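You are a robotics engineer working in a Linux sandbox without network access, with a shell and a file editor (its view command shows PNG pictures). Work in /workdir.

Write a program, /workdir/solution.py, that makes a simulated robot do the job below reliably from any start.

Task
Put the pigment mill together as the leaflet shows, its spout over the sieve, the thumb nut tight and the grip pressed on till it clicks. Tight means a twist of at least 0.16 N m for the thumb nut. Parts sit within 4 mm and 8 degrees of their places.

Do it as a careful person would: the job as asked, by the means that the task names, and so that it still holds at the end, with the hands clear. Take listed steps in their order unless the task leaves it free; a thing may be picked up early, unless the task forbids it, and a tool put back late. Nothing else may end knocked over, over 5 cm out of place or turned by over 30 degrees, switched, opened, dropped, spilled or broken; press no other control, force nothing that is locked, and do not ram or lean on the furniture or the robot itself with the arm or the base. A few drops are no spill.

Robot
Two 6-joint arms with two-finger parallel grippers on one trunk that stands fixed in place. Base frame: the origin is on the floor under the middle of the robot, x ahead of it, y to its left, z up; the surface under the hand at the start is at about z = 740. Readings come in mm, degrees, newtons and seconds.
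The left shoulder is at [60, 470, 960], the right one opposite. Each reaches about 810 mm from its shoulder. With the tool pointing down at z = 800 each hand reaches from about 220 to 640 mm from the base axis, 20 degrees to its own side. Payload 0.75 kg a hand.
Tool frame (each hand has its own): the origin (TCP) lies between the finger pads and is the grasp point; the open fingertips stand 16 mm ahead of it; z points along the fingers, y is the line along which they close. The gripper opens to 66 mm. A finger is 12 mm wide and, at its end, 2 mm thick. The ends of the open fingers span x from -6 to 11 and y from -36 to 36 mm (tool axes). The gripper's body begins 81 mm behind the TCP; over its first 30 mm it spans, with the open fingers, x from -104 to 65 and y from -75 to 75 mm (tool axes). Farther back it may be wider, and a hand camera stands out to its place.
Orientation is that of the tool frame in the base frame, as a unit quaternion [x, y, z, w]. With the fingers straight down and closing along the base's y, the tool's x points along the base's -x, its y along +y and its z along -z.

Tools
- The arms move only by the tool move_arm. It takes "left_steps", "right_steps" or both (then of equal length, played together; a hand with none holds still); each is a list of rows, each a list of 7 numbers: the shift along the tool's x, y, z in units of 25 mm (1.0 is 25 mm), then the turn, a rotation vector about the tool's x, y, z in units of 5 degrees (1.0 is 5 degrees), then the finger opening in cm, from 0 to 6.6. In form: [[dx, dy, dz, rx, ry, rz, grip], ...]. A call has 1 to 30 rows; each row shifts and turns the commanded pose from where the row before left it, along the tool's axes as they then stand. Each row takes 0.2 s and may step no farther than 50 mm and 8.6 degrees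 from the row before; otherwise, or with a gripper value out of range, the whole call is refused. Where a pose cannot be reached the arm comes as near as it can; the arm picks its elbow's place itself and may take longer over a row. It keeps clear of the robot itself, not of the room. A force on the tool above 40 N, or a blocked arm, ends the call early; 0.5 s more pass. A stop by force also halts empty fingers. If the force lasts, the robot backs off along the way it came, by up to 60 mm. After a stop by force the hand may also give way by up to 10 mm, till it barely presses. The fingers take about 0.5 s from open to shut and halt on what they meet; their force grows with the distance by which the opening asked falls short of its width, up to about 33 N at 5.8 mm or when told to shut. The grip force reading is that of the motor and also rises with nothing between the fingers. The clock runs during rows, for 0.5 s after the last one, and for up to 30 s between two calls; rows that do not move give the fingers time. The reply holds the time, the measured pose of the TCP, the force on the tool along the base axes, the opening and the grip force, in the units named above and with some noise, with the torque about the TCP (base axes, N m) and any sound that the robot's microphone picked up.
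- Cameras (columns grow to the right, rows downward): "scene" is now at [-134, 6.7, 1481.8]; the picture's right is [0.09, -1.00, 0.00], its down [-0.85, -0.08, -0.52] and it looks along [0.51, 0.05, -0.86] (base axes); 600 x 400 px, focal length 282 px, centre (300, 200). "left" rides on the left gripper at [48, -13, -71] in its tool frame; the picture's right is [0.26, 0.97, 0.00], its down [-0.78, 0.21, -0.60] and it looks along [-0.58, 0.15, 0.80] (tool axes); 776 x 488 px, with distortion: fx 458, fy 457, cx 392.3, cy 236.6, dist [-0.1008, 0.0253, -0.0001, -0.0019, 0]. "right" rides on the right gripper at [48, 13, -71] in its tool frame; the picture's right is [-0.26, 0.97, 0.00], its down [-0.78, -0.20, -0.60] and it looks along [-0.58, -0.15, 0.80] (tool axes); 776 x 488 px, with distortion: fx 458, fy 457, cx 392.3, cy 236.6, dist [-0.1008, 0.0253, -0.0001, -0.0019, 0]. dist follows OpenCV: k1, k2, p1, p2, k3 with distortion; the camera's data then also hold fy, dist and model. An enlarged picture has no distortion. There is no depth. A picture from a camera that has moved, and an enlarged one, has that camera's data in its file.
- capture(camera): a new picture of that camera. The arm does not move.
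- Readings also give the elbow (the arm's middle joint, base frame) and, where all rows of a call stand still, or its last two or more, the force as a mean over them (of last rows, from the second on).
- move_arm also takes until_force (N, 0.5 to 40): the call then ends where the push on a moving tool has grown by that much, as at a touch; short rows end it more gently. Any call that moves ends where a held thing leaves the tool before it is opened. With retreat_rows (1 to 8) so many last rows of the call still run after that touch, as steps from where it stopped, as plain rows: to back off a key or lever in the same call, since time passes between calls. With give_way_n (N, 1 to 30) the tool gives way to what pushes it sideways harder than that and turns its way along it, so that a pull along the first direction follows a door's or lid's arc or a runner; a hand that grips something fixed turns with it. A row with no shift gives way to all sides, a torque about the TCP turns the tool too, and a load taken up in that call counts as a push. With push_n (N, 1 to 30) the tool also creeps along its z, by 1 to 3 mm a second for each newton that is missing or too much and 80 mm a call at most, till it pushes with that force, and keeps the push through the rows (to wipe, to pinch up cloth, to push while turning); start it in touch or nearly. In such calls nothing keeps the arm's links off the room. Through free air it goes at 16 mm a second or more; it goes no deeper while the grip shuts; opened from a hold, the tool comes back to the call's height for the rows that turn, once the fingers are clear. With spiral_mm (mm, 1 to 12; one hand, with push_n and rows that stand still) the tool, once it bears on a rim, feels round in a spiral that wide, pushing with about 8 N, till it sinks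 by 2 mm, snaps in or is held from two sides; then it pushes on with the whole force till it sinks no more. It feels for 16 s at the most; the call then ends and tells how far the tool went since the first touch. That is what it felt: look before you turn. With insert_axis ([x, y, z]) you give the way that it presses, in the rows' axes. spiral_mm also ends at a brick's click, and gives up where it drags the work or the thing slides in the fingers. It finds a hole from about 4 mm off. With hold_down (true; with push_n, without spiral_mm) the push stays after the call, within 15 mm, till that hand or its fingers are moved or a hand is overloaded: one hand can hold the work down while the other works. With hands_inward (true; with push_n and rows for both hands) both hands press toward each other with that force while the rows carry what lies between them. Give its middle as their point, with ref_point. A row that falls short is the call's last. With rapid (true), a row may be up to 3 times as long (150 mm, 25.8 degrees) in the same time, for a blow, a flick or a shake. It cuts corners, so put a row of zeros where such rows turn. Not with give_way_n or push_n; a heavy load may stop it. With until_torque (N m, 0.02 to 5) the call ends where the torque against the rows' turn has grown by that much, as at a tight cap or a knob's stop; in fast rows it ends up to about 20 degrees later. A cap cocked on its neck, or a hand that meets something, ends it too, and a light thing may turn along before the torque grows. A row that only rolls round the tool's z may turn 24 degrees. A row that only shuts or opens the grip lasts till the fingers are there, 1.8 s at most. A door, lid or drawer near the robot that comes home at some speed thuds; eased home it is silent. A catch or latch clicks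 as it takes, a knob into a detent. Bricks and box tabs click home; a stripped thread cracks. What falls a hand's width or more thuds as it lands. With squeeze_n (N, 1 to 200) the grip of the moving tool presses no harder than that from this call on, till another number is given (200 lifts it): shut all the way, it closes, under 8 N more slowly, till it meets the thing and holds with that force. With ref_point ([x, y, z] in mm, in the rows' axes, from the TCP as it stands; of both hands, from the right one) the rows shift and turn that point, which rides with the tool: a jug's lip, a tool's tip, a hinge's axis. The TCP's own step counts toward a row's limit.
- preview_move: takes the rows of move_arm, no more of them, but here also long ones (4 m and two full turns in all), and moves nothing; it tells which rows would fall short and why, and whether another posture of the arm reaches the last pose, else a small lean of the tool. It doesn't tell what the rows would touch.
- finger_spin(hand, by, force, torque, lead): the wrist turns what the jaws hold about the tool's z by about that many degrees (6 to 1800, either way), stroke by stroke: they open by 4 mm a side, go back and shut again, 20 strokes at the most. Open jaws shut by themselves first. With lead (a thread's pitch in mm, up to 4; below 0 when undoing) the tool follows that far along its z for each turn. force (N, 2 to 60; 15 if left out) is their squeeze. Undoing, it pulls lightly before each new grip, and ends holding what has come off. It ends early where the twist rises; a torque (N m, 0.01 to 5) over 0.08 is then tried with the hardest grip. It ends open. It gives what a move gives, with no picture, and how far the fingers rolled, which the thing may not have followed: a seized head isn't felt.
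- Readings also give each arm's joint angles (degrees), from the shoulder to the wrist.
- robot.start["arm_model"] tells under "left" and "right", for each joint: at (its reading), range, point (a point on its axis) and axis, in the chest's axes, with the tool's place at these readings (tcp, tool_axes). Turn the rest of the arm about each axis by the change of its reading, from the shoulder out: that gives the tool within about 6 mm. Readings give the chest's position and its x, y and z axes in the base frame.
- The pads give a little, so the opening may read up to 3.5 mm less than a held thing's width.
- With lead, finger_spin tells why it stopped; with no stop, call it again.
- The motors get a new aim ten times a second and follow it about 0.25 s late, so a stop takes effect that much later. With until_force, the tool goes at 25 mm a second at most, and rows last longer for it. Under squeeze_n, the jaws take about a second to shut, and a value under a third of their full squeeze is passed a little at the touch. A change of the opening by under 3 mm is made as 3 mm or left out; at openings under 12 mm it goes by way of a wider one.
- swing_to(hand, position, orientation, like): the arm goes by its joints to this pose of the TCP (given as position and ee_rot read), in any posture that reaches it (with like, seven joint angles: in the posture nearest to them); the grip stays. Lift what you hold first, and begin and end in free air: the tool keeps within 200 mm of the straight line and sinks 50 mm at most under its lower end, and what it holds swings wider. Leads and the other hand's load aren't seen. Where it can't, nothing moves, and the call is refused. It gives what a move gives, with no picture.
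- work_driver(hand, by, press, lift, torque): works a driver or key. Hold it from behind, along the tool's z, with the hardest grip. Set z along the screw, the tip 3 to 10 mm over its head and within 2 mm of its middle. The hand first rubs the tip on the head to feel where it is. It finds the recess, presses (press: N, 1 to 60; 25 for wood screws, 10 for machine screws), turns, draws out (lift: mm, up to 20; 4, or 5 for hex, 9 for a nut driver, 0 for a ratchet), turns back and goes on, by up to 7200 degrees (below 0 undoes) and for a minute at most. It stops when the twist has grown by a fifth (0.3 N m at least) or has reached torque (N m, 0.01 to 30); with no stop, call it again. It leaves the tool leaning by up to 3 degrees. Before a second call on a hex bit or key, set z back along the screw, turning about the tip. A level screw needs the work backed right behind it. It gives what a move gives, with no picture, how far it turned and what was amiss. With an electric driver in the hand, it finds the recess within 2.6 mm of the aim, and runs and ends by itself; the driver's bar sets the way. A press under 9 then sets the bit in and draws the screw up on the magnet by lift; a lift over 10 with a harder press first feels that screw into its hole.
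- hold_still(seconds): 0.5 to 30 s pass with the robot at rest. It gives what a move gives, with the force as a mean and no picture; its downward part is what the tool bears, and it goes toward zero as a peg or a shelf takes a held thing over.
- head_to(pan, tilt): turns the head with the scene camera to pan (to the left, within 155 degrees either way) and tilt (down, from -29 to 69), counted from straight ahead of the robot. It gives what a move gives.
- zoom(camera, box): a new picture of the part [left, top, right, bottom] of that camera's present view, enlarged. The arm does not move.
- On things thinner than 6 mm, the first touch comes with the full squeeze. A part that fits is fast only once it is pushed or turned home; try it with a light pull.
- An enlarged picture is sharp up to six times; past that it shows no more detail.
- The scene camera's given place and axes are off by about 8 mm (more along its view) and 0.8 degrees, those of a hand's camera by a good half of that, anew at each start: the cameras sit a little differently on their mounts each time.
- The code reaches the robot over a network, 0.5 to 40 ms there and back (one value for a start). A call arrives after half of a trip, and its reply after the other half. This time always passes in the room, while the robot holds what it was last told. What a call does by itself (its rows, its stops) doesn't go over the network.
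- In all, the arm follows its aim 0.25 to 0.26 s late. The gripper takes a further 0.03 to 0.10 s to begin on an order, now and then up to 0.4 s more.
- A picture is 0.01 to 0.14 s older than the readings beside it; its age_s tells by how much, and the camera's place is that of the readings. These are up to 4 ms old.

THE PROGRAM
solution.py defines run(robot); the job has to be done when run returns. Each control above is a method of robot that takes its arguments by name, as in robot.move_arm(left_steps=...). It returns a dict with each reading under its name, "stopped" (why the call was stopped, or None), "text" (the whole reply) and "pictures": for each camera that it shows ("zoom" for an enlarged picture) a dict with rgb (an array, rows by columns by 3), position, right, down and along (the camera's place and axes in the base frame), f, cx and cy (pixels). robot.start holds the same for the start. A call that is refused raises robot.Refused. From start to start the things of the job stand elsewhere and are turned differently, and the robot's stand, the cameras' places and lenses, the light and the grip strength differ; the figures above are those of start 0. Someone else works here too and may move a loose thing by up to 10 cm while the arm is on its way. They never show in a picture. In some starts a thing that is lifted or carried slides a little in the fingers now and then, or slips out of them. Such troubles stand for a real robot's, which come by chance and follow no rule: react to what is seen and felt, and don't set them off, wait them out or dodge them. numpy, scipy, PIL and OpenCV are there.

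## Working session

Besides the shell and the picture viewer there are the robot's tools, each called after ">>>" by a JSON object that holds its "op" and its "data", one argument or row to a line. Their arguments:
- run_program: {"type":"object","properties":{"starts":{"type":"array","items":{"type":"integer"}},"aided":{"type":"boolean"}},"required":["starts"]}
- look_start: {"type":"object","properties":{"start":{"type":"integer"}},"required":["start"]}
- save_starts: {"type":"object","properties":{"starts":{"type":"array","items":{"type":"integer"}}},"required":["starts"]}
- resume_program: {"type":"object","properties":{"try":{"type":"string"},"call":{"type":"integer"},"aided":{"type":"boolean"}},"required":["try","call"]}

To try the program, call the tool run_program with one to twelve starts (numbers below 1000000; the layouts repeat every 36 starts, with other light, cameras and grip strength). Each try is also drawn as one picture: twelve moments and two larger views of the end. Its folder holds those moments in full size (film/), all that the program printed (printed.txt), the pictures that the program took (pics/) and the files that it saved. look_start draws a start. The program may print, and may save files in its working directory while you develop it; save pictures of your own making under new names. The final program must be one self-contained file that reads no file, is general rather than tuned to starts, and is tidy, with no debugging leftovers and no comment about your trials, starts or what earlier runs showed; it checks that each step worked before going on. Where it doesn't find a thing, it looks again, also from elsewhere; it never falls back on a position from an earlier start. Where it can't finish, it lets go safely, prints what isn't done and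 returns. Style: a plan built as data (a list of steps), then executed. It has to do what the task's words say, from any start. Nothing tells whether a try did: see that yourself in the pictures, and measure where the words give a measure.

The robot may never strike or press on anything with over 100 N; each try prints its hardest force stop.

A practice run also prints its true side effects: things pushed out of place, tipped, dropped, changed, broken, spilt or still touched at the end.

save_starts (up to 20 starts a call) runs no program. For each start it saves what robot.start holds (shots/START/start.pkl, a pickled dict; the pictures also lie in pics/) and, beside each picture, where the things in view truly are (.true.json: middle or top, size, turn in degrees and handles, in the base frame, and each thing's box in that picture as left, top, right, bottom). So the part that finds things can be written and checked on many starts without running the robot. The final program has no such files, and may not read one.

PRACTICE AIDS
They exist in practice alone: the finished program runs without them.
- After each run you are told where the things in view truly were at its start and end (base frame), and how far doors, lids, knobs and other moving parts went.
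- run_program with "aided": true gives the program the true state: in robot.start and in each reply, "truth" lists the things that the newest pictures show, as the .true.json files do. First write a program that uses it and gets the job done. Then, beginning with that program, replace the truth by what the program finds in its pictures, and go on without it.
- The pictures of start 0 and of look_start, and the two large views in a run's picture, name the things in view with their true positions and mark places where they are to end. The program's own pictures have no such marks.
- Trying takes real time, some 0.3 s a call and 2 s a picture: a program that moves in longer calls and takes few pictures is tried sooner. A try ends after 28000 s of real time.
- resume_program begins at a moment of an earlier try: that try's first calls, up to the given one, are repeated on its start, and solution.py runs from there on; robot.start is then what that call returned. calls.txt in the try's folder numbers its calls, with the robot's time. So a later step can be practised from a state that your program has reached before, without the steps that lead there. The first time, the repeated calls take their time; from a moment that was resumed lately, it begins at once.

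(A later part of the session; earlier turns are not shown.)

```bash
cd /workdir && cat src/a_geometry.py src/c_shapes.py
```

```text
import itertools
import re

import cv2
import numpy as np
from scipy.ndimage import maximum_filter, median_filter
from scipy.optimize import least_squares
from scipy.sparse.csgraph import dijkstra
from scipy.spatial import ConvexHull
from scipy.spatial.transform import Rotation

# ----------------------------------------------------------------------------
# Poses: 4 x 4 matrices, lengths in mm, angles in degrees
# ----------------------------------------------------------------------------

UP = np.array([0.0, 0.0, 1.0])
norm = np.linalg.norm
inv = np.linalg.inv


def unit(v):
    return np.asarray(v, float) / max(norm(v), 1e-12)


def wrap(angle, period=360.0):
    return (angle + period / 2) % period - period / 2


def pose(p=(0, 0, 0), R=None):
    T = np.eye(4)
    T[:3, 3] = p
    if R is not None:
        T[:3, :3] = R
    return T


def shift(x=0.0, y=0.0, z=0.0):
    return pose((x, y, z))


def turn(vector):
    """Pure rotation by a rotation vector."""
    return pose(R=cv2.Rodrigues(np.radians(np.asarray(vector, float)))[0])


def rx(angle):
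    return turn((angle, 0, 0))


def ry(angle):
    return turn((0, angle, 0))


def rz(angle):
    return turn((0, 0, angle))


def rotvec(R):
    return Rotation.from_matrix(R[:3, :3]).as_rotvec(degrees=True)


def apply(T, points):
    return np.asarray(points, float) @ T[:3, :3].T + T[:3, 3]


def nudge(T, step):
    """T shifted by step[:3] and turned about its own origin by step[3:], in outer axes."""
    return pose(T[:3, 3] + step[:3], turn(step[3:])[:3, :3] @ T[:3, :3])


def gap(A, B):
    """The step that nudges A into B."""
    return np.r_[B[:3, 3] - A[:3, 3], rotvec(B[:3, :3] @ A[:3, :3].T)]


def lifted(T, height):
    return shift(z=height) @ T


def heading(v):
    return np.degrees(np.arctan2(v[1], v[0]))


def angle_between(a, b):
    return np.degrees(np.arccos(np.clip(unit(a) @ unit(b), -1, 1)))


def lean(T):
    return angle_between(T[:3, 2], UP)


def turn_onto(a, b):
    """The smallest rotation that takes direction a to direction b."""
    return turn(unit(np.cross(a, b)) * angle_between(a, b))


def twist(T):
    """A pose's turn about its z axis, once that is set upright."""
    return heading((turn_onto(T[:3, 2], UP) @ T)[:3, 0])


def polygon(radius, sides, phase=0.0):
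    a = np.radians(phase) + np.arange(sides) * 2 * np.pi / sides
    return radius * np.c_[np.cos(a), np.sin(a)]


def rectangle(x0, x1, y0, y1):
    return np.array([[x0, y0], [x1, y0], [x1, y1], [x0, y1]], float)


def square(side):
    return rectangle(-side / 2, side / 2, -side / 2, side / 2)


def at_height(outline, z):
    return np.c_[outline, np.full(len(outline), float(z))]


def half_spaces(points):
    planes = ConvexHull(points).equations
    return planes[np.unique(planes.round(4) + 0.0, axis=0, return_index=True)[1]]


class Shape:
    """A rigid thing: its visible edges and the convex pieces (less a hollow) that make it up."""

    SPACING = 0.6

    def __init__(self):
        self.points = np.zeros((0, 3))
        self.tangents = np.zeros((0, 3))
        self.weights = np.zeros(0)
        self.cones = []
        self.solids = []
        self.corners = np.zeros((0, 3))
        self.skin = np.zeros((0, 3))

    def _add(self, points, tangents, weight):
        self.points = np.vstack([self.points, points])
        self.tangents = np.vstack([self.tangents, tangents])
        self.weights = np.r_[self.weights, np.full(len(points), float(weight))]
        return self

    def line(self, a, b, weight=1.0):
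        a, b = np.array(a, float), np.array(b, float)
        n = max(1, round(norm(b - a) / self.SPACING))
        t = (np.arange(n)[:, None] + 0.5) / n
        return self._add(a + t * (b - a), np.tile(unit(b - a), (n, 1)), weight)

    def loop(self, corners, weight=1.0):
        for a, b in zip(corners, np.roll(corners, -1, axis=0)):
            self.line(a, b, weight)
        return self

    def circle(self, radius, z, centre=(0, 0), weight=1.0):
        ring = polygon(1.0, max(12, round(2 * np.pi * radius / self.SPACING)))
        return self._add(at_height(ring * radius + centre, z), at_height(ring[:, ::-1] * (-1, 1), 0), weight)

    def solid(self, corners, hollow=None):
        """A convex piece between two outlines with the same number of corners."""
        corners = np.asarray(corners, float)
        self.skin = np.vstack([self.skin, *np.linspace(*np.split(corners, 2), 5)])
        middle = (corners.min(0) + corners.max(0)) / 2
        self.solids.append((half_spaces(corners), None if hollow is None else half_spaces(hollow),
                            middle, norm(corners - middle, axis=1).max()))
        self.corners = np.vstack([self.corners, corners])
        return self

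    def block(self, outline, z0, z1, hollow=None):
        return self.solid(np.vstack([at_height(outline, z0), at_height(outline, z1)]), hollow)

    def prism(self, outline, z0, z1, top=1.0, foot=1.0, sides=1.0, hollow=None):
        """An upright prism; top, foot and sides weigh its edges."""
        if top:
            self.loop(at_height(outline, z1), top)
        if foot:
            self.loop(at_height(outline, z0), foot)
        for corner in outline if sides else ():
            self.line((*corner, z0), (*corner, z1), sides)
        return self.block(outline, z0, z1, hollow)

    def lathe(self, profile, rims, centre=(0, 0), hollow=None, weight=1.0):
        """A turned piece from (radius, z) pairs going up; rims weighs the circle at each pair."""
        for (radius, z), rim in zip(profile, rims):
            if rim:
                self.circle(radius, z, centre, rim)
        for (r0, z0), (r1, z1) in zip(profile, profile[1:]):
            if z1 > z0:
                if weight:
                    self.cones.append((np.array(centre, float), r0, z0, r1, z1, weight))
                self.solid(np.vstack([at_height(polygon(r0, 20) + centre, z0),
                                      at_height(polygon(r1, 20) + centre, z1)]), hollow)
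        return self

    def edges(self, eye):
        """Edge points, tangents and weights for an eye given in the shape's own frame."""
        points, tangents, weights = [self.points], [self.tangents], [self.weights]
        for centre, r0, z0, r1, z1, weight in self.cones:
            out = eye[:2] - centre
            cosine = (r0 + (r1 - r0) / (z1 - z0) * (eye[2] - z0)) / max(norm(out), 1e-6)
            if abs(cosine) >= 1:
                continue
            n = max(1, round((z1 - z0) / self.SPACING))
            t = (np.arange(n)[:, None] + 0.5) / n
            for side in (-1, 1):
                a = np.arctan2(out[1], out[0]) + side * np.arccos(cosine)
                d = np.array([np.cos(a), np.sin(a)])
                low, high = np.r_[centre + r0 * d, z0], np.r_[centre + r1 * d, z1]
                points.append(low + t * (high - low))
                tangents.append(np.tile(unit(high - low), (n, 1)))
                weights.append(np.full(n, weight))
        return np.vstack(points), np.vstack(tangents), np.concatenate(weights)

    def hides(self, eye, points, slack=0.35):
        """Which sight lines from the eye to the points pass through the shape (own frame)."""
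        rays = points - eye
        length = norm(rays, axis=1)
        rays = rays / length[:, None]
        hidden = np.zeros(len(points), bool)

        def span(planes, d, grow):
            height = planes[:, :3] @ eye + planes[:, 3] - grow
            rate = d @ planes[:, :3].T
            rate[np.abs(rate) < 1e-9] = 1e-9
            t = -height / rate
            return np.where(rate < 0, t, -np.inf).max(1), np.where(rate > 0, t, np.inf).min(1)

        for planes, hollow, middle, radius in self.solids:
            along = rays @ (middle - eye)
            near = np.flatnonzero(~hidden & (norm(middle - eye) ** 2 - along ** 2 < radius ** 2))
            if len(near):
                enter, leave = span(planes, rays[near], -slack)
                leave = np.minimum(leave, length[near])
                hit = (leave > enter) & (enter > 0)
                if hollow is not None:
                    first, last = span(hollow, rays[near], abs(slack))
                    hit &= (first > enter) | (last < leave)
                hidden[near] = hit
        return hidden

    def clearance(self, points):
        """A lower bound of each point's distance from the shape, below zero inside (own frame)."""
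        least = np.full(len(points), np.inf)
        for planes, hollow, _, _ in self.solids:
            distance = (points @ planes[:, :3].T + planes[:, 3]).max(1)
            if hollow is not None:
                distance = np.maximum(distance, -(points @ hollow[:, :3].T + hollow[:, 3]).max(1))
            least = np.minimum(least, distance)
        return least


def bore(outline, z0, z1):
    return np.vstack([at_height(outline, z0), at_height(outline, z1)])


# ----------------------------------------------------------------------------
# The mill, its surroundings and the gripper. The stand's frame has its origin
# on the spindle at the board's top, and x toward the ring.
# ----------------------------------------------------------------------------

TABLE_HEIGHT = 740.0
BOARD_THICKNESS = 12.0
BOARD = rectangle(-365, 435, -180, 120)
RING = (88.3, 0.0)
PIN = (-78.6, 0.0)
SPINDLE_TOP = 167.0
PIN_TOP = 36.0
THREAD_START = 8.4
PITCH = 1.25
WIDE_OPEN = 66.0
CRANK_RESTS = ((241, 256, 38, 92, 0, 10), (339, 354, 38, 92, 0, 10))

# Brightness, redness and yellowness, as against the board. Shiny parts mirror other colours, too.
TABLE_TONE = (0.03, 0.165, 0.295)
TONES = {"cup": (0.05, -0.08, -0.14), "sieve": (-0.1, 0.11, 0.47), "pan": (-0.33, 0.43, 0.39),
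         "bed stone": (-0.05, -0.08, -0.17), "runner stone": (-0.3, 0.46, 0.14), "crank": (-0.75, -0.08, -0.2),
         "collar": (-0.18, 0.15, 0.54), "thumb nut": (0.0, -0.08, -0.19), "grip": (-0.08, 0.225, 0.345)}
SHINE = {"sieve": 0.45, "thumb nut": 0.2}


def box(x0, x1, y0, y1, z0, z1):
    return bore(rectangle(x0, x1, y0, y1), z0, z1)


def stand_shape():
    s = Shape().prism(rectangle(-54.6, 134.7, -54.5, 54.5), 0, 10.4, top=0.4, foot=0.4, sides=0)
    s.lathe([(31.1, 11.8), (31.1, 17.2)], [1, 1], RING, bore(polygon(26.05, 20) + RING, 0, 30))
    s.circle(26.05, 17.2, RING).circle(26.05, 11.8, RING)
    s.lathe([(34, 11.8), (19.25, 23), (19.25, 65.8), (32, 65.8), (32, 69.8)], [0.5, 1, 0, 1, 1])
    s.prism(square(16), 69.8, 97).loop(at_height(square(12), 100), 0.5)
    s.solid(np.vstack([at_height(square(16), 97), at_height(square(12), 100)]))
    return s.lathe([(3.68, 100), (3.68, 164.7), (2.6, SPINDLE_TOP)], [0, 0, 2], weight=2.5)


def bracket_shape():
    s = Shape()
    for (x, dx), dy in itertools.product(((-56.3, -1), (136.6, 1)), (-1, 1)):
        angle = (x, 56.25 * dy) + np.array([(10.1, 10.1), (-25, 10.1), (-25, 0), (0, 0), (0, -25), (10.1, -25)]) * (dx, dy)
        s.loop(at_height(angle, 6)).loop(at_height(angle, 0), 0.5)
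        s.block(angle[[0, 1, 2, 3]], 0, 6).block(angle[[0, 3, 4, 5]], 0, 6)
    return s


def board_shape():
    return Shape().prism(BOARD, -BOARD_THICKNESS, 0, foot=0.5, sides=0)


def keep_out_shape():
    """The crank's rests, and room left to the leaflet behind the board and to the clutter beside it."""
    s = Shape().solid(box(*CRANK_RESTS[0])).solid(box(*CRANK_RESTS[1]))
    s.solid(np.vstack([at_height(rectangle(-220, 300, 200, 420), -12), at_height(rectangle(-220, 300, 255, 420), 265)]))
    return s.solid(np.vstack([at_height(rectangle(-900, -435, -190, 200), -12), at_height(rectangle(-900, -490, -130, 140), 130)]))


def ground(points):
    """The height of what bears things at these points, all in the board's frame."""
    x, y, height = points[..., 0], points[..., 1], np.full(points.shape[:-1], -BOARD_THICKNESS)
    for x0, x1, y0, y1, _, top in ((*BOARD[:2, 0], *BOARD[1:3, 1], 0, 0), (-55, 135, -55, 55, 0, 11), *CRANK_RESTS):
        height[(x > x0 + 2) & (x < x1 - 2) & (y > y0 + 2) & (y < y1 - 2)] = top
    return height


def cup_shape():
    s = Shape().lathe([(25.25, 0), (25.25, 33.6)], [0.4, 1], hollow=bore(polygon(22, 20), 3.5, 60))
    return s.circle(22, 33.6).circle(22, 3.5, weight=0.2)


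def sieve_shape():
    s = Shape().lathe([(20.6, 0), (20.6, 7.1), (26.1, 7.1), (26.1, 20.1)], [1, 0, 1, 1], hollow=bore(polygon(22.6, 20), 9.2, 60))
    return s.circle(22.6, 20.1).circle(22.6, 9.3, weight=0.7)


PAN_CORNERS = np.linspace(14, 346, 19)


def pan_shape():
    s = Shape()
    arc = np.c_[np.cos(np.radians(PAN_CORNERS)), np.sin(np.radians(PAN_CORNERS))]
    for corners, weight in ((at_height(arc * 52.5, 22.95), 1), (at_height(arc * 49.25, 22.95), 0.6), (at_height(arc * 49.25, 5.1), 0.6),
                            (at_height(polygon(51.7, 72), 0)[3:-2], 0.8)):
        for a, b in zip(corners, corners[1:]):
            s.line(a, b, weight)
    for side in (-1, 1):
        outer, inner = 14.5 * side, 11.6 * side
        for y, z in ((outer, 0), (outer, 19.65), (inner, 19.65), (inner, 5.1)):
            s.line((52, y, z), (78.25, y, z), 1.6)
        s.line((78.25, outer, 0), (78.25, outer, 19.65)).line((78.25, inner, 5.1), (78.25, inner, 19.65))
    s.line((78.25, -14.5, 0), (78.25, 14.5, 0)).line((78.25, -11.6, 5.1), (78.25, 11.6, 5.1))
    s.solid(box(50, 78.25, -14.5, 14.5, 0, 19.65), box(0, 99, -11.6, 11.6, 5.1, 60))
    s.block(arc * 52.5, 0, 22.95, bore(arc * 49.25, 5.1, 60))
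    return s.loop(at_height(square(17), 5.1), 1.5).loop(at_height(square(17), 0), 1.5)


def bed_stone_shape():
    s = Shape().lathe([(29.1, 0), (29.1, 30.7), (28.05, 31.3)], [1, 1, 0.6])
    return s.loop(at_height(square(16.65), 31.3), 2.5).loop(at_height(square(16.65), 0), 1.5)


def runner_shape():
    s = Shape().lathe([(29.0, 0), (29.0, 23.95)], [1, 1]).circle(4.4, 0)
    return s.prism(square(23.6), 23.95, 33.85, foot=0.5, sides=0.5).loop(at_height(square(10), 33.85))


def crank_shape():
    s = Shape().prism(square(37.95), 0, 11.7, hollow=bore(square(25.2), -9, 30))
    s.loop(at_height(square(25.2), 11.7)).loop(at_height(square(25.2), 0))
    s.prism(rectangle(-88.4, -18.95, -9, 9), 0, 11.2)
    s.solid(box(18.95, 26, -9, 9, 0, 11.2))
    s.lathe([(15.95, 0), (15.95, 14.2), (10, 17.5)], [1, 0.4, 0], (39.6, 0))
    return s.lathe([(3.95, 11.2), (3.95, 33), (1.9, PIN_TOP)], [0, 0, 1], PIN, weight=2)


def collar_shape():
    return Shape().lathe([(17.12, 0), (17.12, 13.95)], [1, 1]).circle(4.4, 13.95).circle(4.4, 0)


def nut_shape():
    s = Shape().prism(polygon(16.3, 12), 5, 17.1, sides=0.15).circle(4.1, 17.1, weight=2.5).circle(4.1, 0, weight=2.5)
    return s.lathe([(9.3, 0), (9.3, 5)], [1, 0])


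def grip_shape():
    return Shape().lathe([(11.1, 0), (11.15, 24), (13.6, 32.6), (13.55, 44.6), (7.85, 50.6)], [1, 0, 0, 0.4, 0.7]).circle(4.3, 0)


BLADE_TIP = at_height(rectangle(-2.8, 7.1, 0, 1.75), 16)
BLADE_ROOT = at_height(rectangle(-21.2, 17.1, 5.1, 24.5), -35)
FINGER_ROOT = (-28, 23, 5, 30, -70, -30)


def finger_shape(side):
    """The finger on this side of the tool's y, measured from its pad."""
    tip, root = BLADE_TIP * (1, side, 1), BLADE_ROOT * (1, side, 1)
    s = Shape().line(tip[1], tip[0]).line(tip[0], root[0]).line(tip[1], tip[2]).line(tip[2], 0.2 * tip[2] + 0.8 * root[2])
    s.solid(np.vstack([tip, root])).solid(box(*FINGER_ROOT) * (1, side, 1))
    s.slack = -0.6
    return s


def hand_boxes(side):
    """The rail, the motor, the camera and the bracket opposite it, in the tool's frame."""
    return [(-26, 26, -76, 76, -100, -70), (-30, 30, -28, 28, -165, -100),
            (26, 68, 13 * side - 16, 13 * side + 16, -90, -60), (-112, -30, -30, 30, -150, -100)]


def skin(x0, x1, y0, y1, z0, z1, spacing=15):
    """Points spread over the faces of a box."""
    lines = [np.linspace(a, b, int(np.ceil((b - a) / spacing)) + 1) for a, b in ((x0, x1), (y0, y1), (z0, z1))]
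    points = np.stack(np.meshgrid(*lines), -1).reshape(-1, 3)
    return points[((points == points.min(0)) | (points == points.max(0))).any(1)]


def gripper_feelers(side, opening):
    """Points on the gripper, each with the room that it wants around it."""
    tip, root = (np.vstack([quad, (quad + np.roll(quad, 1, 0))[1::2] / 2]) for quad in (BLADE_TIP, BLADE_ROOT))
    finger = [np.c_[tip + t * (root - tip), np.full(6, 0.3 + 2.5 * t)] for t in (0, 0.12, 0.25, 0.45, 0.7, 1)]
    finger = np.vstack(finger + [np.insert(skin(*FINGER_ROOT, spacing=18), 3, 4, 1)]) + (0, opening / 2, 0, 0)
    hand = np.insert(np.vstack([skin(*b) for b in hand_boxes(side)]), 3, 8, 1)
    return np.vstack([finger, finger * (1, -1, 1, 1), hand])


def tool_turn(azimuth, tilt):
    """The tool pointing down, then tilted toward the azimuth with its camera underneath."""
    return rz(azimuth) @ ry(-tilt) @ ry(180)


def grasp_at(point, azimuth, tilt, pad):
    """The tool's pose with a point between its pads, pad mm beyond the tool's origin."""
    return shift(*point) @ tool_turn(azimuth, tilt) @ shift(-1.5, 0, -pad)


class Part(Frame):
    """A part of the mill, with its place on the stand and the ways to hold it.

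    seat: its foot in the stand's frame. base: the part that locates it there, if not the stand.
    symmetry: the turn after which it is the same, 0 if round. play: how far it can sit off its seat (mm, degrees).
    entry: how far above the seat it begins to fit closely; clear: where it is free of everything.
    holds: (point between the pads, tool azimuths, how far out on the fingers that point lies), the preferred first.
    width: between the pads."""

    def __init__(self, name, shape, mass, seat, base, symmetry, play, entry, clear, width, holds):
        super().__init__(np.eye(4), shape=shape)
        self.name, self.mass, self.seat, self.base = name, mass, shift(*seat), base
        self.symmetry, self.play, self.entry, self.clear = symmetry, play, entry, clear
        self.height = shape.corners[:, 2].max()
        self.radius = norm(shape.corners[:, :2], axis=1).max()
        self.girth = shape.corners[:, 1].max()
        self.middle = np.array([0, 0, self.height / 2])
        self.width, self.opening = width, min(width + 16, WIDE_OPEN)
        self.hold, _, self.pad = holds[0]
        self.found = self.on_mill = self.seated = False
        self.missed_at, self.taken_from = [], None
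        grasps, kinds, costs = [], [], []
        for i, (point, azimuths, pad) in enumerate(holds):
            for azimuth, tilt in itertools.product(azimuths, np.arange(-135, 136, 7.5)):
                grasps.append(grasp_at(point, azimuth, tilt, pad))
                kinds.append((i, tilt, azimuth % symmetry if symmetry else 0))
                costs.append(0.8 * (pad != self.pad or point[2] != self.hold[2]))
        self.grasps, self.grasp_costs = np.array(grasps), np.array(costs)
        self.kinds = np.unique(np.round(kinds, 3), axis=0, return_inverse=True)[1].ravel()

    @property
    def centre(self):
        return apply(self.world, self.middle)

    def nearest(self, target):
        """The target, turned about its axis as far toward the part's present turn as its symmetry allows."""
        yaw = twist(inv(target) @ self.world)
        return target @ rz(round(yaw / self.symmetry) * self.symmetry if self.symmetry else yaw)


def mill_parts():
    facets = (PAN_CORNERS[2:-1] + PAN_CORNERS[1:-2]) / 2
    rim = [(apply(rz(a), (50.2, 0, 15)), (a - 90, a + 90), 9) for a in facets]

    def across(*places, azimuths=range(0, 360, 15)):
        return [((0, 0, z), azimuths, pad) for z, pad in places]

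    def spindle(z):
        return SPINDLE_TOP - z

    parts = [
        Part("cup", cup_shape(), 0.04, (*RING, 11.8), None, 0, (0.5, 1), 5.4, 5.4, 50.5, across((22, 4), (25, 10))),
        Part("sieve", sieve_shape(), 0.04, (*RING, 38.5), "cup", 0, (1.0, 1), 7.1, 7.1, 52, across((15, 10.5), (16.5, 13))),
        Part("pan", pan_shape(), 0.15, (0, 0, 70.1), None, 360, (0.3, 2), 29.9, spindle(70.1), 3.3, rim),
        Part("bed stone", bed_stone_shape(), 0.22, (0, 0, 75.7), None, 90, (0.25, 1), 24.3, spindle(75.7), 58, across((21, 4), (23, 10))),
        Part("runner stone", runner_shape(), 0.2, (0, 0, 107), None, 90, (0.4, 3), spindle(107), spindle(107), 58, across((15, 7), (17, 11))),
        Part("crank", crank_shape(), 0.15, (0, 0, 131.1), "runner stone", 360, (0.7, 3), 9.8, spindle(131.1), 38, across((9.5, 12), azimuths=(0, 180))),
        Part("collar", collar_shape(), 0.09, (0, 0, 143.1), None, 0, (0.35, 1), spindle(143.1), spindle(143.1), 34, across((9.5, 12), (11, 13.5))),
        Part("thumb nut", nut_shape(), 0.07, (0, 0, 157), None, 0, (0.2, 5), spindle(157), spindle(157), 31.5,
             across((11.5, 10.5), (13, 13), azimuths=range(15, 360, 30))),
        Part("grip", grip_shape(), 0.02, (*PIN, 142.8), "crank", 0, (0.7, 1), PIN_TOP - 11.7, PIN_TOP - 11.7, 22.2,
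             across((15, 9), (15, 12), azimuths=range(0, 360, 10))),
    ]
    return {part.name: part for part in parts}
```

```bash
cd /workdir && cat src/d_arm.py; cat dev/mc.py dev/off.py dev/hooks.py dev/r.py
```

```text
# ----------------------------------------------------------------------------
# The arms. Their joints are soft, have friction and read a little wrong, so
# each is led past its goal, and the readings are corrected by what the camera sees.
# ----------------------------------------------------------------------------

UPPER_ARM, FOREARM, HAND, ELBOW_SET = 305.85, 300.0, 199.7, 11.227
LOWEST = np.array([-80, -90, 26, -165, 14, -168.0])
HIGHEST = np.array([110, 66.5, 165, 165, 119, 168.0])
PARKED = np.array([0, -42, 115, 0, 105, 0.0])


class Trouble(Exception):
    """Something did not go as planned; the step may be tried again."""


def spins(axis, angles):
    R = np.zeros(np.shape(angles) + (3, 3))
    i, j = (axis + 1) % 3, (axis + 2) % 3
    R[..., axis, axis] = 1
    R[..., i, i] = R[..., j, j] = np.cos(np.radians(angles))
    R[..., j, i] = np.sin(np.radians(angles))
    R[..., i, j] = -R[..., j, i]
    return R


def shoulder_of(side):
    return np.array([60, -470.0 * side, 960])


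def forward(side, q):
    """The tool's pose, the elbow and the wrist for joint angles (any number of sets)."""
    q = np.moveaxis(np.asarray(q, float), -1, 0)
    waist = spins(2, side * q[0])
    elbow = shoulder_of(side) + (waist @ spins(1, q[1] + ELBOW_SET))[..., 2] * UPPER_ARM
    forearm = waist @ spins(1, q[1] + q[2])
    wrist = elbow + forearm[..., 2] * FOREARM
    T = np.zeros(q[0].shape + (4, 4))
    T[..., :3, :3] = forearm @ spins(2, side * q[3]) @ spins(1, q[4]) @ spins(2, side * q[5])
    T[..., :3, 3], T[..., 3, 3] = wrist + T[..., :3, 2] * HAND, 1
    return T, elbow, wrist


def backward(side, T):
    """Joint angles for tool poses; the elbow is straight where they are out of reach."""
    x, y, z = np.moveaxis(T[..., :3, 3] - T[..., :3, 2] * HAND - shoulder_of(side), -1, 0)
    span = np.sqrt(x * x + y * y + z * z)
    waist, slope = np.degrees(np.arctan2(y, x)), np.degrees(np.arctan2(np.hypot(x, y), z))
    upper, lower = (np.degrees(np.arccos(np.clip((a * a + span * span - b * b) / (2 * a * span), -1, 1)))
                    for a, b in ((UPPER_ARM, FOREARM), (FOREARM, UPPER_ARM)))
    M = np.swapaxes(spins(2, waist) @ spins(1, slope + lower), -1, -2) @ T[..., :3, :3]
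    wrist = np.degrees([side * np.arctan2(M[..., 1, 2], M[..., 0, 2]), np.arccos(np.clip(M[..., 2, 2], -1, 1)),
                        side * np.arctan2(M[..., 2, 1], -M[..., 2, 0])])
    return np.stack([side * waist, slope - upper - ELBOW_SET, upper + lower + ELBOW_SET, *wrist], -1)


def strain(q):
    """How awkward postures are: near a joint's end, stretched, or with a straight wrist."""
    room = np.minimum(q - LOWEST, HIGHEST - q)
    cost = (np.maximum(1 - room / (15, 11.5, 43, 40, 16, 30), 0) ** 2) @ (2, 4, 4.7, 2, 2, 2)
    return np.where(room.min(-1) < 0, np.inf, cost)


def within_reach(q):
    return (q > LOWEST - (5, 5, 7, 5, 8, 4)).all() and (q < HIGHEST + 3.5).all()


def eased(count):
    """Shares of a way for so many rows, starting and ending slowly."""
    speed = np.minimum(np.minimum(np.arange(count) + 0.5, count - 0.5 - np.arange(count)), 3)
    return np.cumsum(speed) / speed.sum()


class Arm:
    # Each joint's lag in degrees: a fixed share and a share for each metre of the lever that gravity has on it.
    SAG = np.array([[0, 0.04, -0.1, 0.15, -0.06, 0], [0, -2.5, -1.1, -3.0, -2.5, 0]])
    FRICTION = np.array([[0.26, -0.15, 0.1, 0.14, 0.1, 0.36], [0, 1.73, 1.0, 0, 0, 0]])
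    SAG_PER_KG = np.array([0, -2.75, -2.9, -8.5, -3.3, 0])
    CALIBRATION_SPREAD = np.r_[[3.0] * 6, [1.5] * 3, [0.3] * 3, 10, 10, 4, 0.3, 0.3, 0.6]

    def __init__(self, link, name):
        self.link, self.name, self.side = link, name, -1 if name == "left" else 1
        self.calibration, self.sightings, self.trim = np.zeros(18), [], np.eye(4)
        self.tool = Frame(np.eye(4), shape=Shape())
        for limits in hand_boxes(self.side):
            self.tool.shape.solid(box(*limits))
        self.fingers = [Frame(np.eye(4), parent=self.tool, shape=finger_shape(side)) for side in (-1, 1)]
        self.limb = Shape().solid(box(-38, 38, -38, 38, -40, 335))
        self.held, self.opening, self.push = None, WIDE_OPEN, 0.0
        self.way, self.extra = np.zeros(6), np.zeros((2, 6))
        self.read(link.robot.start)
        self.aim = forward(self.side, self.q)[0]
        picture = link.robot.start["pictures"][name]
        self.camera = Frame(inv(self.aim) @ camera_pose(picture), parent=self.tool)
        self.lens = View(picture, self.camera)

    def read(self, reply):
        """Takes in the readings, using the tool's pose to refine the joint angles."""
        q = np.delete(reply[self.name + "_joint angles"], 2)
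        told = pose(reply[self.name + "_position"], Rotation.from_quat(reply[self.name + "_ee_rot"]).as_matrix())
        poses = forward(self.side, q + 0.01 * np.eye(7, 6, -1))[0]
        weights = np.repeat([0.6, 1.0], 3)
        J = np.array([gap(poses[0], T) for T in poses[1:]]).T * 100 * weights[:, None]
        self.q = q + np.linalg.solve(J.T @ J + np.eye(6), J.T @ (gap(poses[0], told) * weights))
        self.width = reply[self.name + "_width"]
        self.tool.T = self.tool_at(self.q)
        for finger, side in zip(self.fingers, (-1, 1)):
            finger.T = shift(y=side * self.width / 2)

    def corrections(self, calibration=None):
        c = self.calibration if calibration is None else calibration
        shoulder = pose(shoulder_of(self.side))
        return nudge(shoulder, c[12:]) @ inv(shoulder), c[:6], nudge(np.eye(4), c[6:12])

    def tool_at(self, q):
        """Where the tool truly is when the joints read q."""
        base, offsets, tip = self.corrections()
        return self.trim @ base @ forward(self.side, q + offsets)[0] @ tip

    def joints_for(self, T):
        base, offsets, tip = self.corrections()
        return backward(self.side, inv(self.trim @ base) @ T @ inv(tip)) - offsets

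    def calibrate(self, seen, focus):
        """Learns from the tool's pose as seen against something at the focus."""
        self.sightings.append((self.q, seen, pose(focus)))

        def misses(calibration):
            base, offsets, tip = self.corrections(calibration)
            tools = base @ forward(self.side, np.array([s[0] for s in self.sightings]) + offsets)[0] @ tip
            gaps = [gap(mark, T @ inv(true) @ mark) for T, (_, true, mark) in zip(tools, self.sightings)]
            return np.r_[np.ravel(np.array(gaps) / np.repeat([0.5, 0.15], 3)), calibration / self.CALIBRATION_SPREAD]

        result = least_squares(misses, self.calibration, loss="soft_l1", f_scale=2, x_scale=self.CALIBRATION_SPREAD, ftol=1e-4)
        self.calibration, self.trim = result.x, np.eye(4)
        self.tool.T = self.tool_at(self.q)
        log(self.name, 'calibration', self.calibration, 'rms', np.sqrt((result.fun[:-18].reshape(-1, 6) ** 2).mean(0)) * np.repeat([0.5, 0.15], 3))  #DEV

    def set_trim(self, seen):
        """Makes the model agree with the tool's pose as seen, for the small moves that follow."""
        self.trim = seen @ inv(self.tool_at(self.q)) @ self.trim
        self.tool.T = self.tool_at(self.q)

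    def feelers(self, q, opening, load=None):
        """Points on the arm and on a load (given in the tool's frame) for each posture, with their radii."""
        q = np.atleast_2d(q)
        tools = self.tool_at(q)
        own = gripper_feelers(self.side, opening)
        if load is not None:
            own = np.vstack([own, np.insert(load, 3, 1.0, 1)])
        _, elbow, wrist = forward(self.side, q + self.calibration[:6])
        joints = (np.broadcast_to(shoulder_of(self.side), elbow.shape), elbow, wrist)
        limbs = [a + t * (b - a) for a, b in zip(joints, joints[1:]) for t in np.linspace(0.25, 1, 7)]
        points = own[:, :3] @ np.swapaxes(tools[:, :3, :3], 1, 2) + tools[:, None, :3, 3]
        return np.concatenate([points, np.stack(limbs, 1)], 1), np.r_[own[:, 3], np.full(len(limbs), 52.0)]

    def bodies(self, q=None):
        """The arm as solid things, as it stands or at joint angles q."""
        _, elbow, wrist = forward(self.side, (self.q if q is None else q) + self.calibration[:6])
        limbs = [Frame(pose(a) @ turn_onto(UP, b - a), shape=self.limb) for a, b in ((shoulder_of(self.side), elbow), (elbow, wrist))]
        if q is None:
            return [self.tool, *self.fingers, *limbs]
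        tool = Frame(self.tool_at(q), shape=self.tool.shape)
        return [tool, *(Frame(f.T, parent=tool, shape=f.shape) for f in self.fingers), *limbs]

    def lead(self, q):
        """How far the command has to run ahead for the joints to slide on at q."""
        heights = forward(self.side, q + np.eye(7, 6, -1))[0][:, 2, 3]
        lever = (heights[0] - heights[1:]) / np.radians(1000)
        sag = self.SAG[0] + lever * (self.SAG[1] + self.SAG_PER_KG * ((self.held.mass if self.held else 0) - self.push / 9.8))
        friction = np.maximum(self.FRICTION[0] + np.abs(lever) * self.FRICTION[1], 0.1)
        return sag + friction * self.way + self.extra[0] + (self.extra[1] - self.extra[0]) * (self.way + 1) / 2

    def rows_to(self, target):
        """The rows that take the commanded pose to the target."""
        step = gap(self.aim, target)
        count = int(max(norm(step[:3]) / 48, norm(step[3:]) / 8.3)) + 1
        rows, start = [], self.aim
        for i in range(1, count + 1):
            relative = inv(self.aim) @ nudge(start, step * i / count)
            row = np.round(np.r_[relative[:3, 3] / 25, rotvec(relative) / 5], 2)
            rows.append(row.tolist() + [round(float(self.opening) / 10, 2)])
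            self.aim = self.aim @ nudge(np.eye(4), row * np.repeat([25, 5], 3))
        return rows

    def follow(self, path, rest=0, learn=True, **options):
        """Runs the joints through the path, one entry a row, then rests for some rows."""
        if not all(within_reach(q) for q in path[-1:]):
            raise Trouble(f"the {self.name} arm cannot reach that")
        rows, last = [], self.q
        first = last  #DEV
        for q in path:
            self.way = np.clip(self.way + (q - last) / 0.04, -1, 1)
            rows += self.rows_to(forward(self.side, q + self.lead(q))[0])
            last = q
        rows += [[0.0] * 6 + [float(self.opening) / 10]] * rest
        for i in range(0, len(rows), 30):
            reply = self.link.call("move_arm", **{self.name + "_steps": rows[i:i + 30]}, **options)
            if reply["stopped"] and "until_torque" in options:
                return reply
            if reply["stopped"]:
                self.take_stock()
                raise Trouble(f"the {self.name} arm was stopped: {reply['stopped']}")
        miss = last - self.q
        if np.abs(miss).max() > 4:
            log('fell short', miss, reply['text'][-600:])  #DEV
            self.take_stock()
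            raise Trouble(f"the {self.name} arm fell short")
        if len(path): DEV.setdefault('lag', []).append((self.side, self.q, lag(self), self.way, last - first, self.held and (self.held.name, self.held.centre), learn, np.r_[reply[self.name + '_force'], reply[self.name + '_ft_torque']], self.push))  #DEV
        if learn and len(path):
            self.extra += np.clip(miss, -0.5, 0.5) * (np.abs(self.way) == 1) * (0.16 + 0.08 * np.outer((-1, 1), self.way))
        return reply

    def take_stock(self):
        """Sets the commanded pose to where the arm is."""
        self.way, self.push = np.zeros(6), 0.0
        self.aim = forward(self.side, self.q + self.lead(self.q))[0]
        try:
            self.link.call("swing_to", hand=self.name, position=self.aim[:3, 3].tolist(), like=np.insert(self.q, 2, 0).tolist(),
                           orientation=Rotation.from_matrix(self.aim[:3, :3]).as_quat().tolist())
        except Trouble:
            self.link.call("hold_still", seconds=0.5)

    def run(self, corners, pace=1.0, rest=2):
        """Goes through joint postures, easing into each."""
        path, last = [], self.q
        for q in corners:
            tools = self.tool_at(np.linspace(last, q, 9))
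            steps = np.array([gap(a, b) for a, b in zip(tools, tools[1:])]) * 8
            rows = max(norm(steps[:, :3], axis=1).max() / 36, norm(steps[:, 3:], axis=1).max() / 7.5, np.abs(q - last).max() / 9)
            path += [last + t * (q - last) for t in eased(int(rows / pace) + 3)]
            last = q
        self.follow(path, rest)

    def line(self, target, step=8.0, rest=1, learn=True, **options):
        """Goes straight to a tool pose, by at most step mm a row."""
        start = self.tool_at(self.q)
        way = gap(start, target)
        count = int(max(norm(way[:3]) / step, norm(way[3:]) / (0.4 * step))) + 2
        path = self.joints_for(np.array([nudge(start, way * t) for t in eased(count)]))
        return self.follow(path, rest, learn, **options)

    def settle(self, target, within=0.7, tries=4, step=8.0):
        """Goes straight to a tool pose in free air and corrects what is left."""
        for _ in range(tries):
            self.line(target, step)
            miss = gap(self.tool.T, target)
            log('  settle', miss)  #DEV
            if norm(miss[:3]) < within and norm(miss[3:]) < within:
                break

    def grip(self, opening, rest=1, **options):
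        self.opening = opening
        return self.follow([], rest, **options)

    def look(self):
        return View(self.link.picture(self.name), self.camera)

    def close_up(self, target, radius):
        """An enlarged picture of the ball of this radius around the target."""
        size = self.lens.size
        half = min(radius * self.lens.f[0] / norm(target - self.camera.world[:3, 3]) / size[1], 0.5) * size
        middle = np.clip(self.lens.pixels(target), half, size - half)
        return View(self.link.picture(self.name, np.r_[middle - half, middle + half]), self.camera)


class Link:
    """The way to the robot; it hands each reply's readings to the arms."""

    def __init__(self, robot):
        self.robot = robot
        self.arms = [Arm(self, name) for name in ("left", "right")]
        self.clicks = 0

    def call(self, control, **arguments):
        try:
            reply = getattr(self.robot, control)(**arguments)
        except self.robot.Refused as refusal:
            raise Trouble(f"{control} was refused: {refusal}") from refusal
        if "left_position" in reply:
            for arm in self.arms:
                arm.read(reply)
        self.clicks += bool(re.search("heard.*(click|snap)", reply["text"]))
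        dev_reply(control, arguments, reply)  #DEV
        return reply

    def picture(self, camera, box=None):
        if box is None:
            return self.call("capture", camera=camera)["pictures"][camera]
        return self.call("zoom", camera=camera, box=[float(v) for v in box])["pictures"]["zoom"]


exec(open('/workdir/dev/off.py').read())
import io
DEV['log']=io.StringIO()
f=load('runs/023_start40/ck_3.pkl'); b=f.bench
for a in f.arms: a.calibration[:]=0; a.trim=np.eye(4); a.q=PARKED.copy(); a.tool.T=a.tool_at(a.q)
rng=np.random.default_rng(int(sys.argv[1])); N=int(sys.argv[2]); mode=sys.argv[3]; names=[n for n in f.parts if len(sys.argv)<5 or any(a in n for a in sys.argv[4:])]
ST=[(474,-200),(474,-50),(474,0),(474,50),(474,150),(524,-50),(524,0),(524,50),(574,0),(574,50),(524,100),(574,-50),(474,-100),(474,100)]
if mode=='far': ST=[(574,y) for y in range(-200,151,50)]; mode='up'
def drop(p,x,y,R):
    p.parent=None; p.T=pose((x,y,900))@R@pose(-p.middle)
    pts=apply(inv(b.board.world),apply(p.T,p.shape.skin)); g=ground(pts)
    p.T=lifted(p.T,-(pts[:,2]-g).min()); return np.ptp(g)
order=list(f.parts)
for n in names:
    bad=0; costs=[]; t0=time.time(); legs=0
    for _ in range(N):
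        sx,sy=ST[rng.integers(len(ST))]; b.board.T=b.stand.T=shift(sx,sy+40,752)@rz(-90)
        for k,m in enumerate(order):
            q=f.parts[m]; q.found=q.seated=k<order.index(n)
            if q.seated: q.parent=None; q.T=b.stand.T@q.seat; b.set_seated(q)
        p=f.parts[n]; p.found=True; p.on_mill=False
        while True:
            left=n in('pan','bed stone','runner stone','collar')
            x=sx+(rng.uniform(30,130) if n=='pan' else rng.uniform(-140,160) if left else rng.uniform(-230,175)); y=sy+(rng.uniform(140,420) if left else rng.uniform(-470,50))
            R=rz(rng.uniform(0,360))
            if n=='crank': x,y,R=sx+65,sy-270,rz(-90)
            if mode=='side' or (n=='grip' and mode=='up'): R=R@rx(85 if n=='grip' else 90)@rz(rng.uniform(0,360))
            if mode=='down': R=R@rx(180)
            e=drop(p,x,y,R)
            if n=='crank' or (e==0 and x<715 and x>240 and min(norm(np.array([x-60,y-s])) for s in(-470,470))<655 and clearance(apply(p.T,p.shape.skin)[None],np.zeros(len(p.shape.skin)),[t for t in b.obstacles(p)[2:] if t is not b.board])[0]>8): break
        try:
            st,lg=b.route(p,-FIRST_STROKE if n=='thumb nut' else 0); costs.append(sum(l[0] for l in lg)); legs+=len(lg)>1
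        except Trouble: bad+=1; print('  fail',n,(sx,sy),p.centre,p.T[:3,2],'here',[round(Station(b,p,p.world,(35,),740).costs[a].min(),1) for a in f.arms])
    print(n,'bad',bad,'of',N,'2legs',legs,'cost',np.percentile(costs or [0],[50,90,100]).round(1),'t',round((time.time()-t0)/N,1),flush=True)
import glob,sys
exec(''.join(open(f).read() for f in sorted(glob.glob('/workdir/src/*.py')))+open('/workdir/dev/hooks.py').read())
DEV['log']=sys.stdout
class Fake:
    start=None
DEV['robot']=Fake()
def load(path):
    return freshen(U(open(path,'rb')).load()[0])

# ---------------- DEV HOOKS ----------------
import pickle, time, os, traceback, sys
np.set_printoptions(precision=2, suppress=True, linewidth=250)
DEV = dict(n=0, calls=0, t=0, truth={}, log=None, t0=time.time(), draw=True)
def log(*a):
    if DEV['log'] is None: DEV['log'] = open('log.txt', 'w')
    print(f"[{DEV['calls']} {DEV['t']:.0f}s {time.time()-DEV['t0']:.0f}]", *a, file=DEV['log'], flush=True)
def dev_reply(control, arguments, reply):
    DEV['calls'] += 1; DEV['t'] = reply.get('t', DEV['t']); DEV['last'] = reply
    for t in reply.get('truth', []): DEV['truth'][t['name']] = t
    extra = [l for l in reply['text'].split('\n') if not l.startswith(('t:', 'left', 'right', 'chest', 'head'))]
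    if control not in ('capture', 'zoom') and (extra or reply['stopped']): log('REPLY', control, reply['stopped'], extra)
def dev_save(tag, data):
    DEV['n'] += 1; pickle.dump(data, open(f"{DEV['n']:03d}_{tag}.pkl", 'wb'))
def dev_draw(tag, view, bodies, things, info=''):
    DEV['n'] += 1
    if info != '': log(f"#{DEV['n']}", tag, *[np.round(x, 2) for x in info])
    if not DEV['draw']: return
    k = 2 if view.size[0] < 1000 else 1
    im = cv2.resize(np.ascontiguousarray(view.rgb), None, fx=k, fy=k, interpolation=cv2.INTER_CUBIC)
    for i, b in enumerate(bodies):
        for p in outline(view, b, things, spacing=6, most=700)[1]:
            cv2.circle(im, tuple(np.round(((p + .5) * k - .5) * 8).astype(int).tolist()), 10, (0, 255, 0) if i == 0 else (0, 255, 255), -1, cv2.LINE_AA, 3)
    os.makedirs('v', exist_ok=True); cv2.imwrite(f"v/{DEV['n']:03d}_{tag.replace(' ', '_')}.jpg", im[..., ::-1], [1, 88])
TRUE = {'cup': 'china cup', 'sieve': 'brass sieve', 'pan': 'copper pan', 'bed stone': 'grey bed stone', 'runner stone': 'red runner stone', 'crank': 'crank arm', 'collar': 'brass collar', 'thumb nut': 'thumb nut', 'grip': 'wooden grip'}
def true_pose(part, t, az=0):
    c = part.shape.corners; mid = (c.min(0) + c.max(0)) / 2
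    return pose(t['centre']) @ (rz(az) @ ry(t['tilt']) @ rz(-az) if t['tilt'] else np.eye(4)) @ rz(t['yaw']) @ pose(-mid)
def dev_view(png, frame, f, c, dist, size):
    if png is None:
        v = View.__new__(View); v.__dict__.update(frame=frame, f=f, centre=c, dist=dist, size=size, maps={}); return v
    return View(dict(rgb=cv2.imdecode(png, 1), f=f[0], fy=f[1], cx=c[0] + .5, cy=c[1] + .5, dist=dist), frame)
class P(pickle.Pickler):
    keep = ()
    def persistent_id(s, o):
        if o is DEV['robot']: return 'robot'
    def reducer_override(s, o):
        if type(o) is View: return dev_view, (cv2.imencode('.png', o.rgb)[1] if any(o is v for v in s.keep) else None, o.frame, o.f, o.centre, o.dist, o.size)
        if type(o) is Part: return Part.__new__, (Part,), {k: v for k, v in o.__dict__.items() if k not in ('grasps', 'kinds', 'grasp_costs', 'shape')}
        return NotImplemented
def dev_dump(path, data, views=()):
    import types
    m = types.ModuleType('<run_path>'); m.__dict__.update(globals()); sys.modules['<run_path>'] = m
    p = P(open(path, 'wb')); p.keep = views; p.dump(data)
def dev_case(f, arm, part, views, rough):
    if not DEV['draw']: return
    os.makedirs('c', exist_ok=True); dev_dump(f"c/{DEV['calls']:04d}_{part.name.replace(' ', '_')}.pkl", (f, arm, part, views, rough, DEV['truth']), views)
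def freshen(f):
    fresh = mill_parts()
    for n, p in f.parts.items():
        for k, v in fresh[n].__dict__.items():
            if k not in ('T', 'parent', 'found', 'seated', 'on_mill', 'missed_at', 'taken_from') or k not in p.__dict__: p.__dict__[k] = v
    f.bench.stand.shape = stand_shape()
    return f
class U(pickle.Unpickler):
    def persistent_load(s, pid): return DEV['robot']
    def find_class(s, m, n): return globals()[n] if m == '<run_path>' else super().find_class(m, n)
def checkpoint(f, tag):
    dev_dump(f"ck_{tag.replace(' ', '_')}.pkl", (f, DEV['calls'], DEV['truth'])); log('CHECKPOINT', tag, DEV['calls'])
def restore(path):
    f, DEV['calls'], DEV['truth'] = U(open(path, 'rb')).load()
    for a in f.arms: a.read(DEV['robot'].start)
    return freshen(f)
def lag(a): return backward(a.side, a.aim) - a.q
def main(robot, body):
    DEV['robot'] = robot
    for t in robot.start.get('truth', []): DEV['truth'][t['name']] = t
    try: body(robot)
    except Exception: log(traceback.format_exc()); print(traceback.format_exc()[-200:])
    pickle.dump(DEV.get('lag', []), open('lag.pkl', 'wb'))
def run(robot): main(robot, body)
def dev_truth(f, part):
    T = DEV['truth']; t = T.get(TRUE[part.name])
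    if t is None or 'mill stand' not in T: return ''
    s = T['mill stand']; S = pose(s['centre']) @ rz(s['yaw']) @ shift(-40, 0, -83)
    c = part.shape.corners; mine = inv(f.bench.stand.world) @ part.world
    return f"true {apply(inv(S), t['centre'])} yaw {wrap(t['yaw'] - s['yaw'], part.symmetry or 360):.0f} tilt {t['tilt']} | mine {apply(mine, (c.min(0) + c.max(0)) / 2)} yaw {wrap(heading(mine[:3, 0]), part.symmetry or 360):.1f} tilt {lean(mine):.1f}"
def rd(arm):
    r=DEV['last']; return np.array(r[arm.name+'_force']), np.array(r[arm.name+'_ft_torque']), r[arm.name+'_width']
def body(robot):
    f=restore('/workdir/runs/016_start18/ck_collar.pkl'); b=f.bench
    for a in f.arms: a.take_stock()
    f.start_thread('thumb nut'); f.screw_tight('thumb nut'); checkpoint(f,'tight')
    part=f.parts['grip']
    for a in f.arms: b.park(a)
    f.lookout.find_parts([part])
    arm=f.bring(part); checkpoint(f,'above')
    f.align(arm,part.entry+5,1.2)
    h=f.lower(arm,b.seat(part),0,tight=(part.entry,)); log('h',h,rd(arm))
    f.measure(arm,part,rough=True); log('off',gap(part.nearest(b.seat(part)),part.world),dev_truth(f,part)); checkpoint(f,'on')
    if f.height(part)>part.entry-5: return
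    for F in (4,8,12,16,20,24,28):
        arm.push=F; T=part.nearest(b.seat(part)); arm.follow([arm.joints_for(lifted(T,f.height(part))@inv(part.T))],rest=3,learn=False)
        log('push',F,rd(arm),gap(T,part.world),f.link.clicks,DEV['truth']['mill stand'])
        f.measure(arm,part); log('off',gap(part.nearest(b.seat(part)),part.world),dev_truth(f,part),dev_truth(f,f.parts['crank']))
        if f.link.clicks or DEV['truth']['mill stand']['tilt']>1: break
    for F in np.linspace(arm.push,0,4)[1:]:
        arm.push=F; arm.follow([arm.q],learn=False)
    f.release(arm); f.withdraw(arm); f.measure(arm,part,rough=True); log('off',gap(part.nearest(b.seat(part)),part.world),dev_truth(f,part))
```

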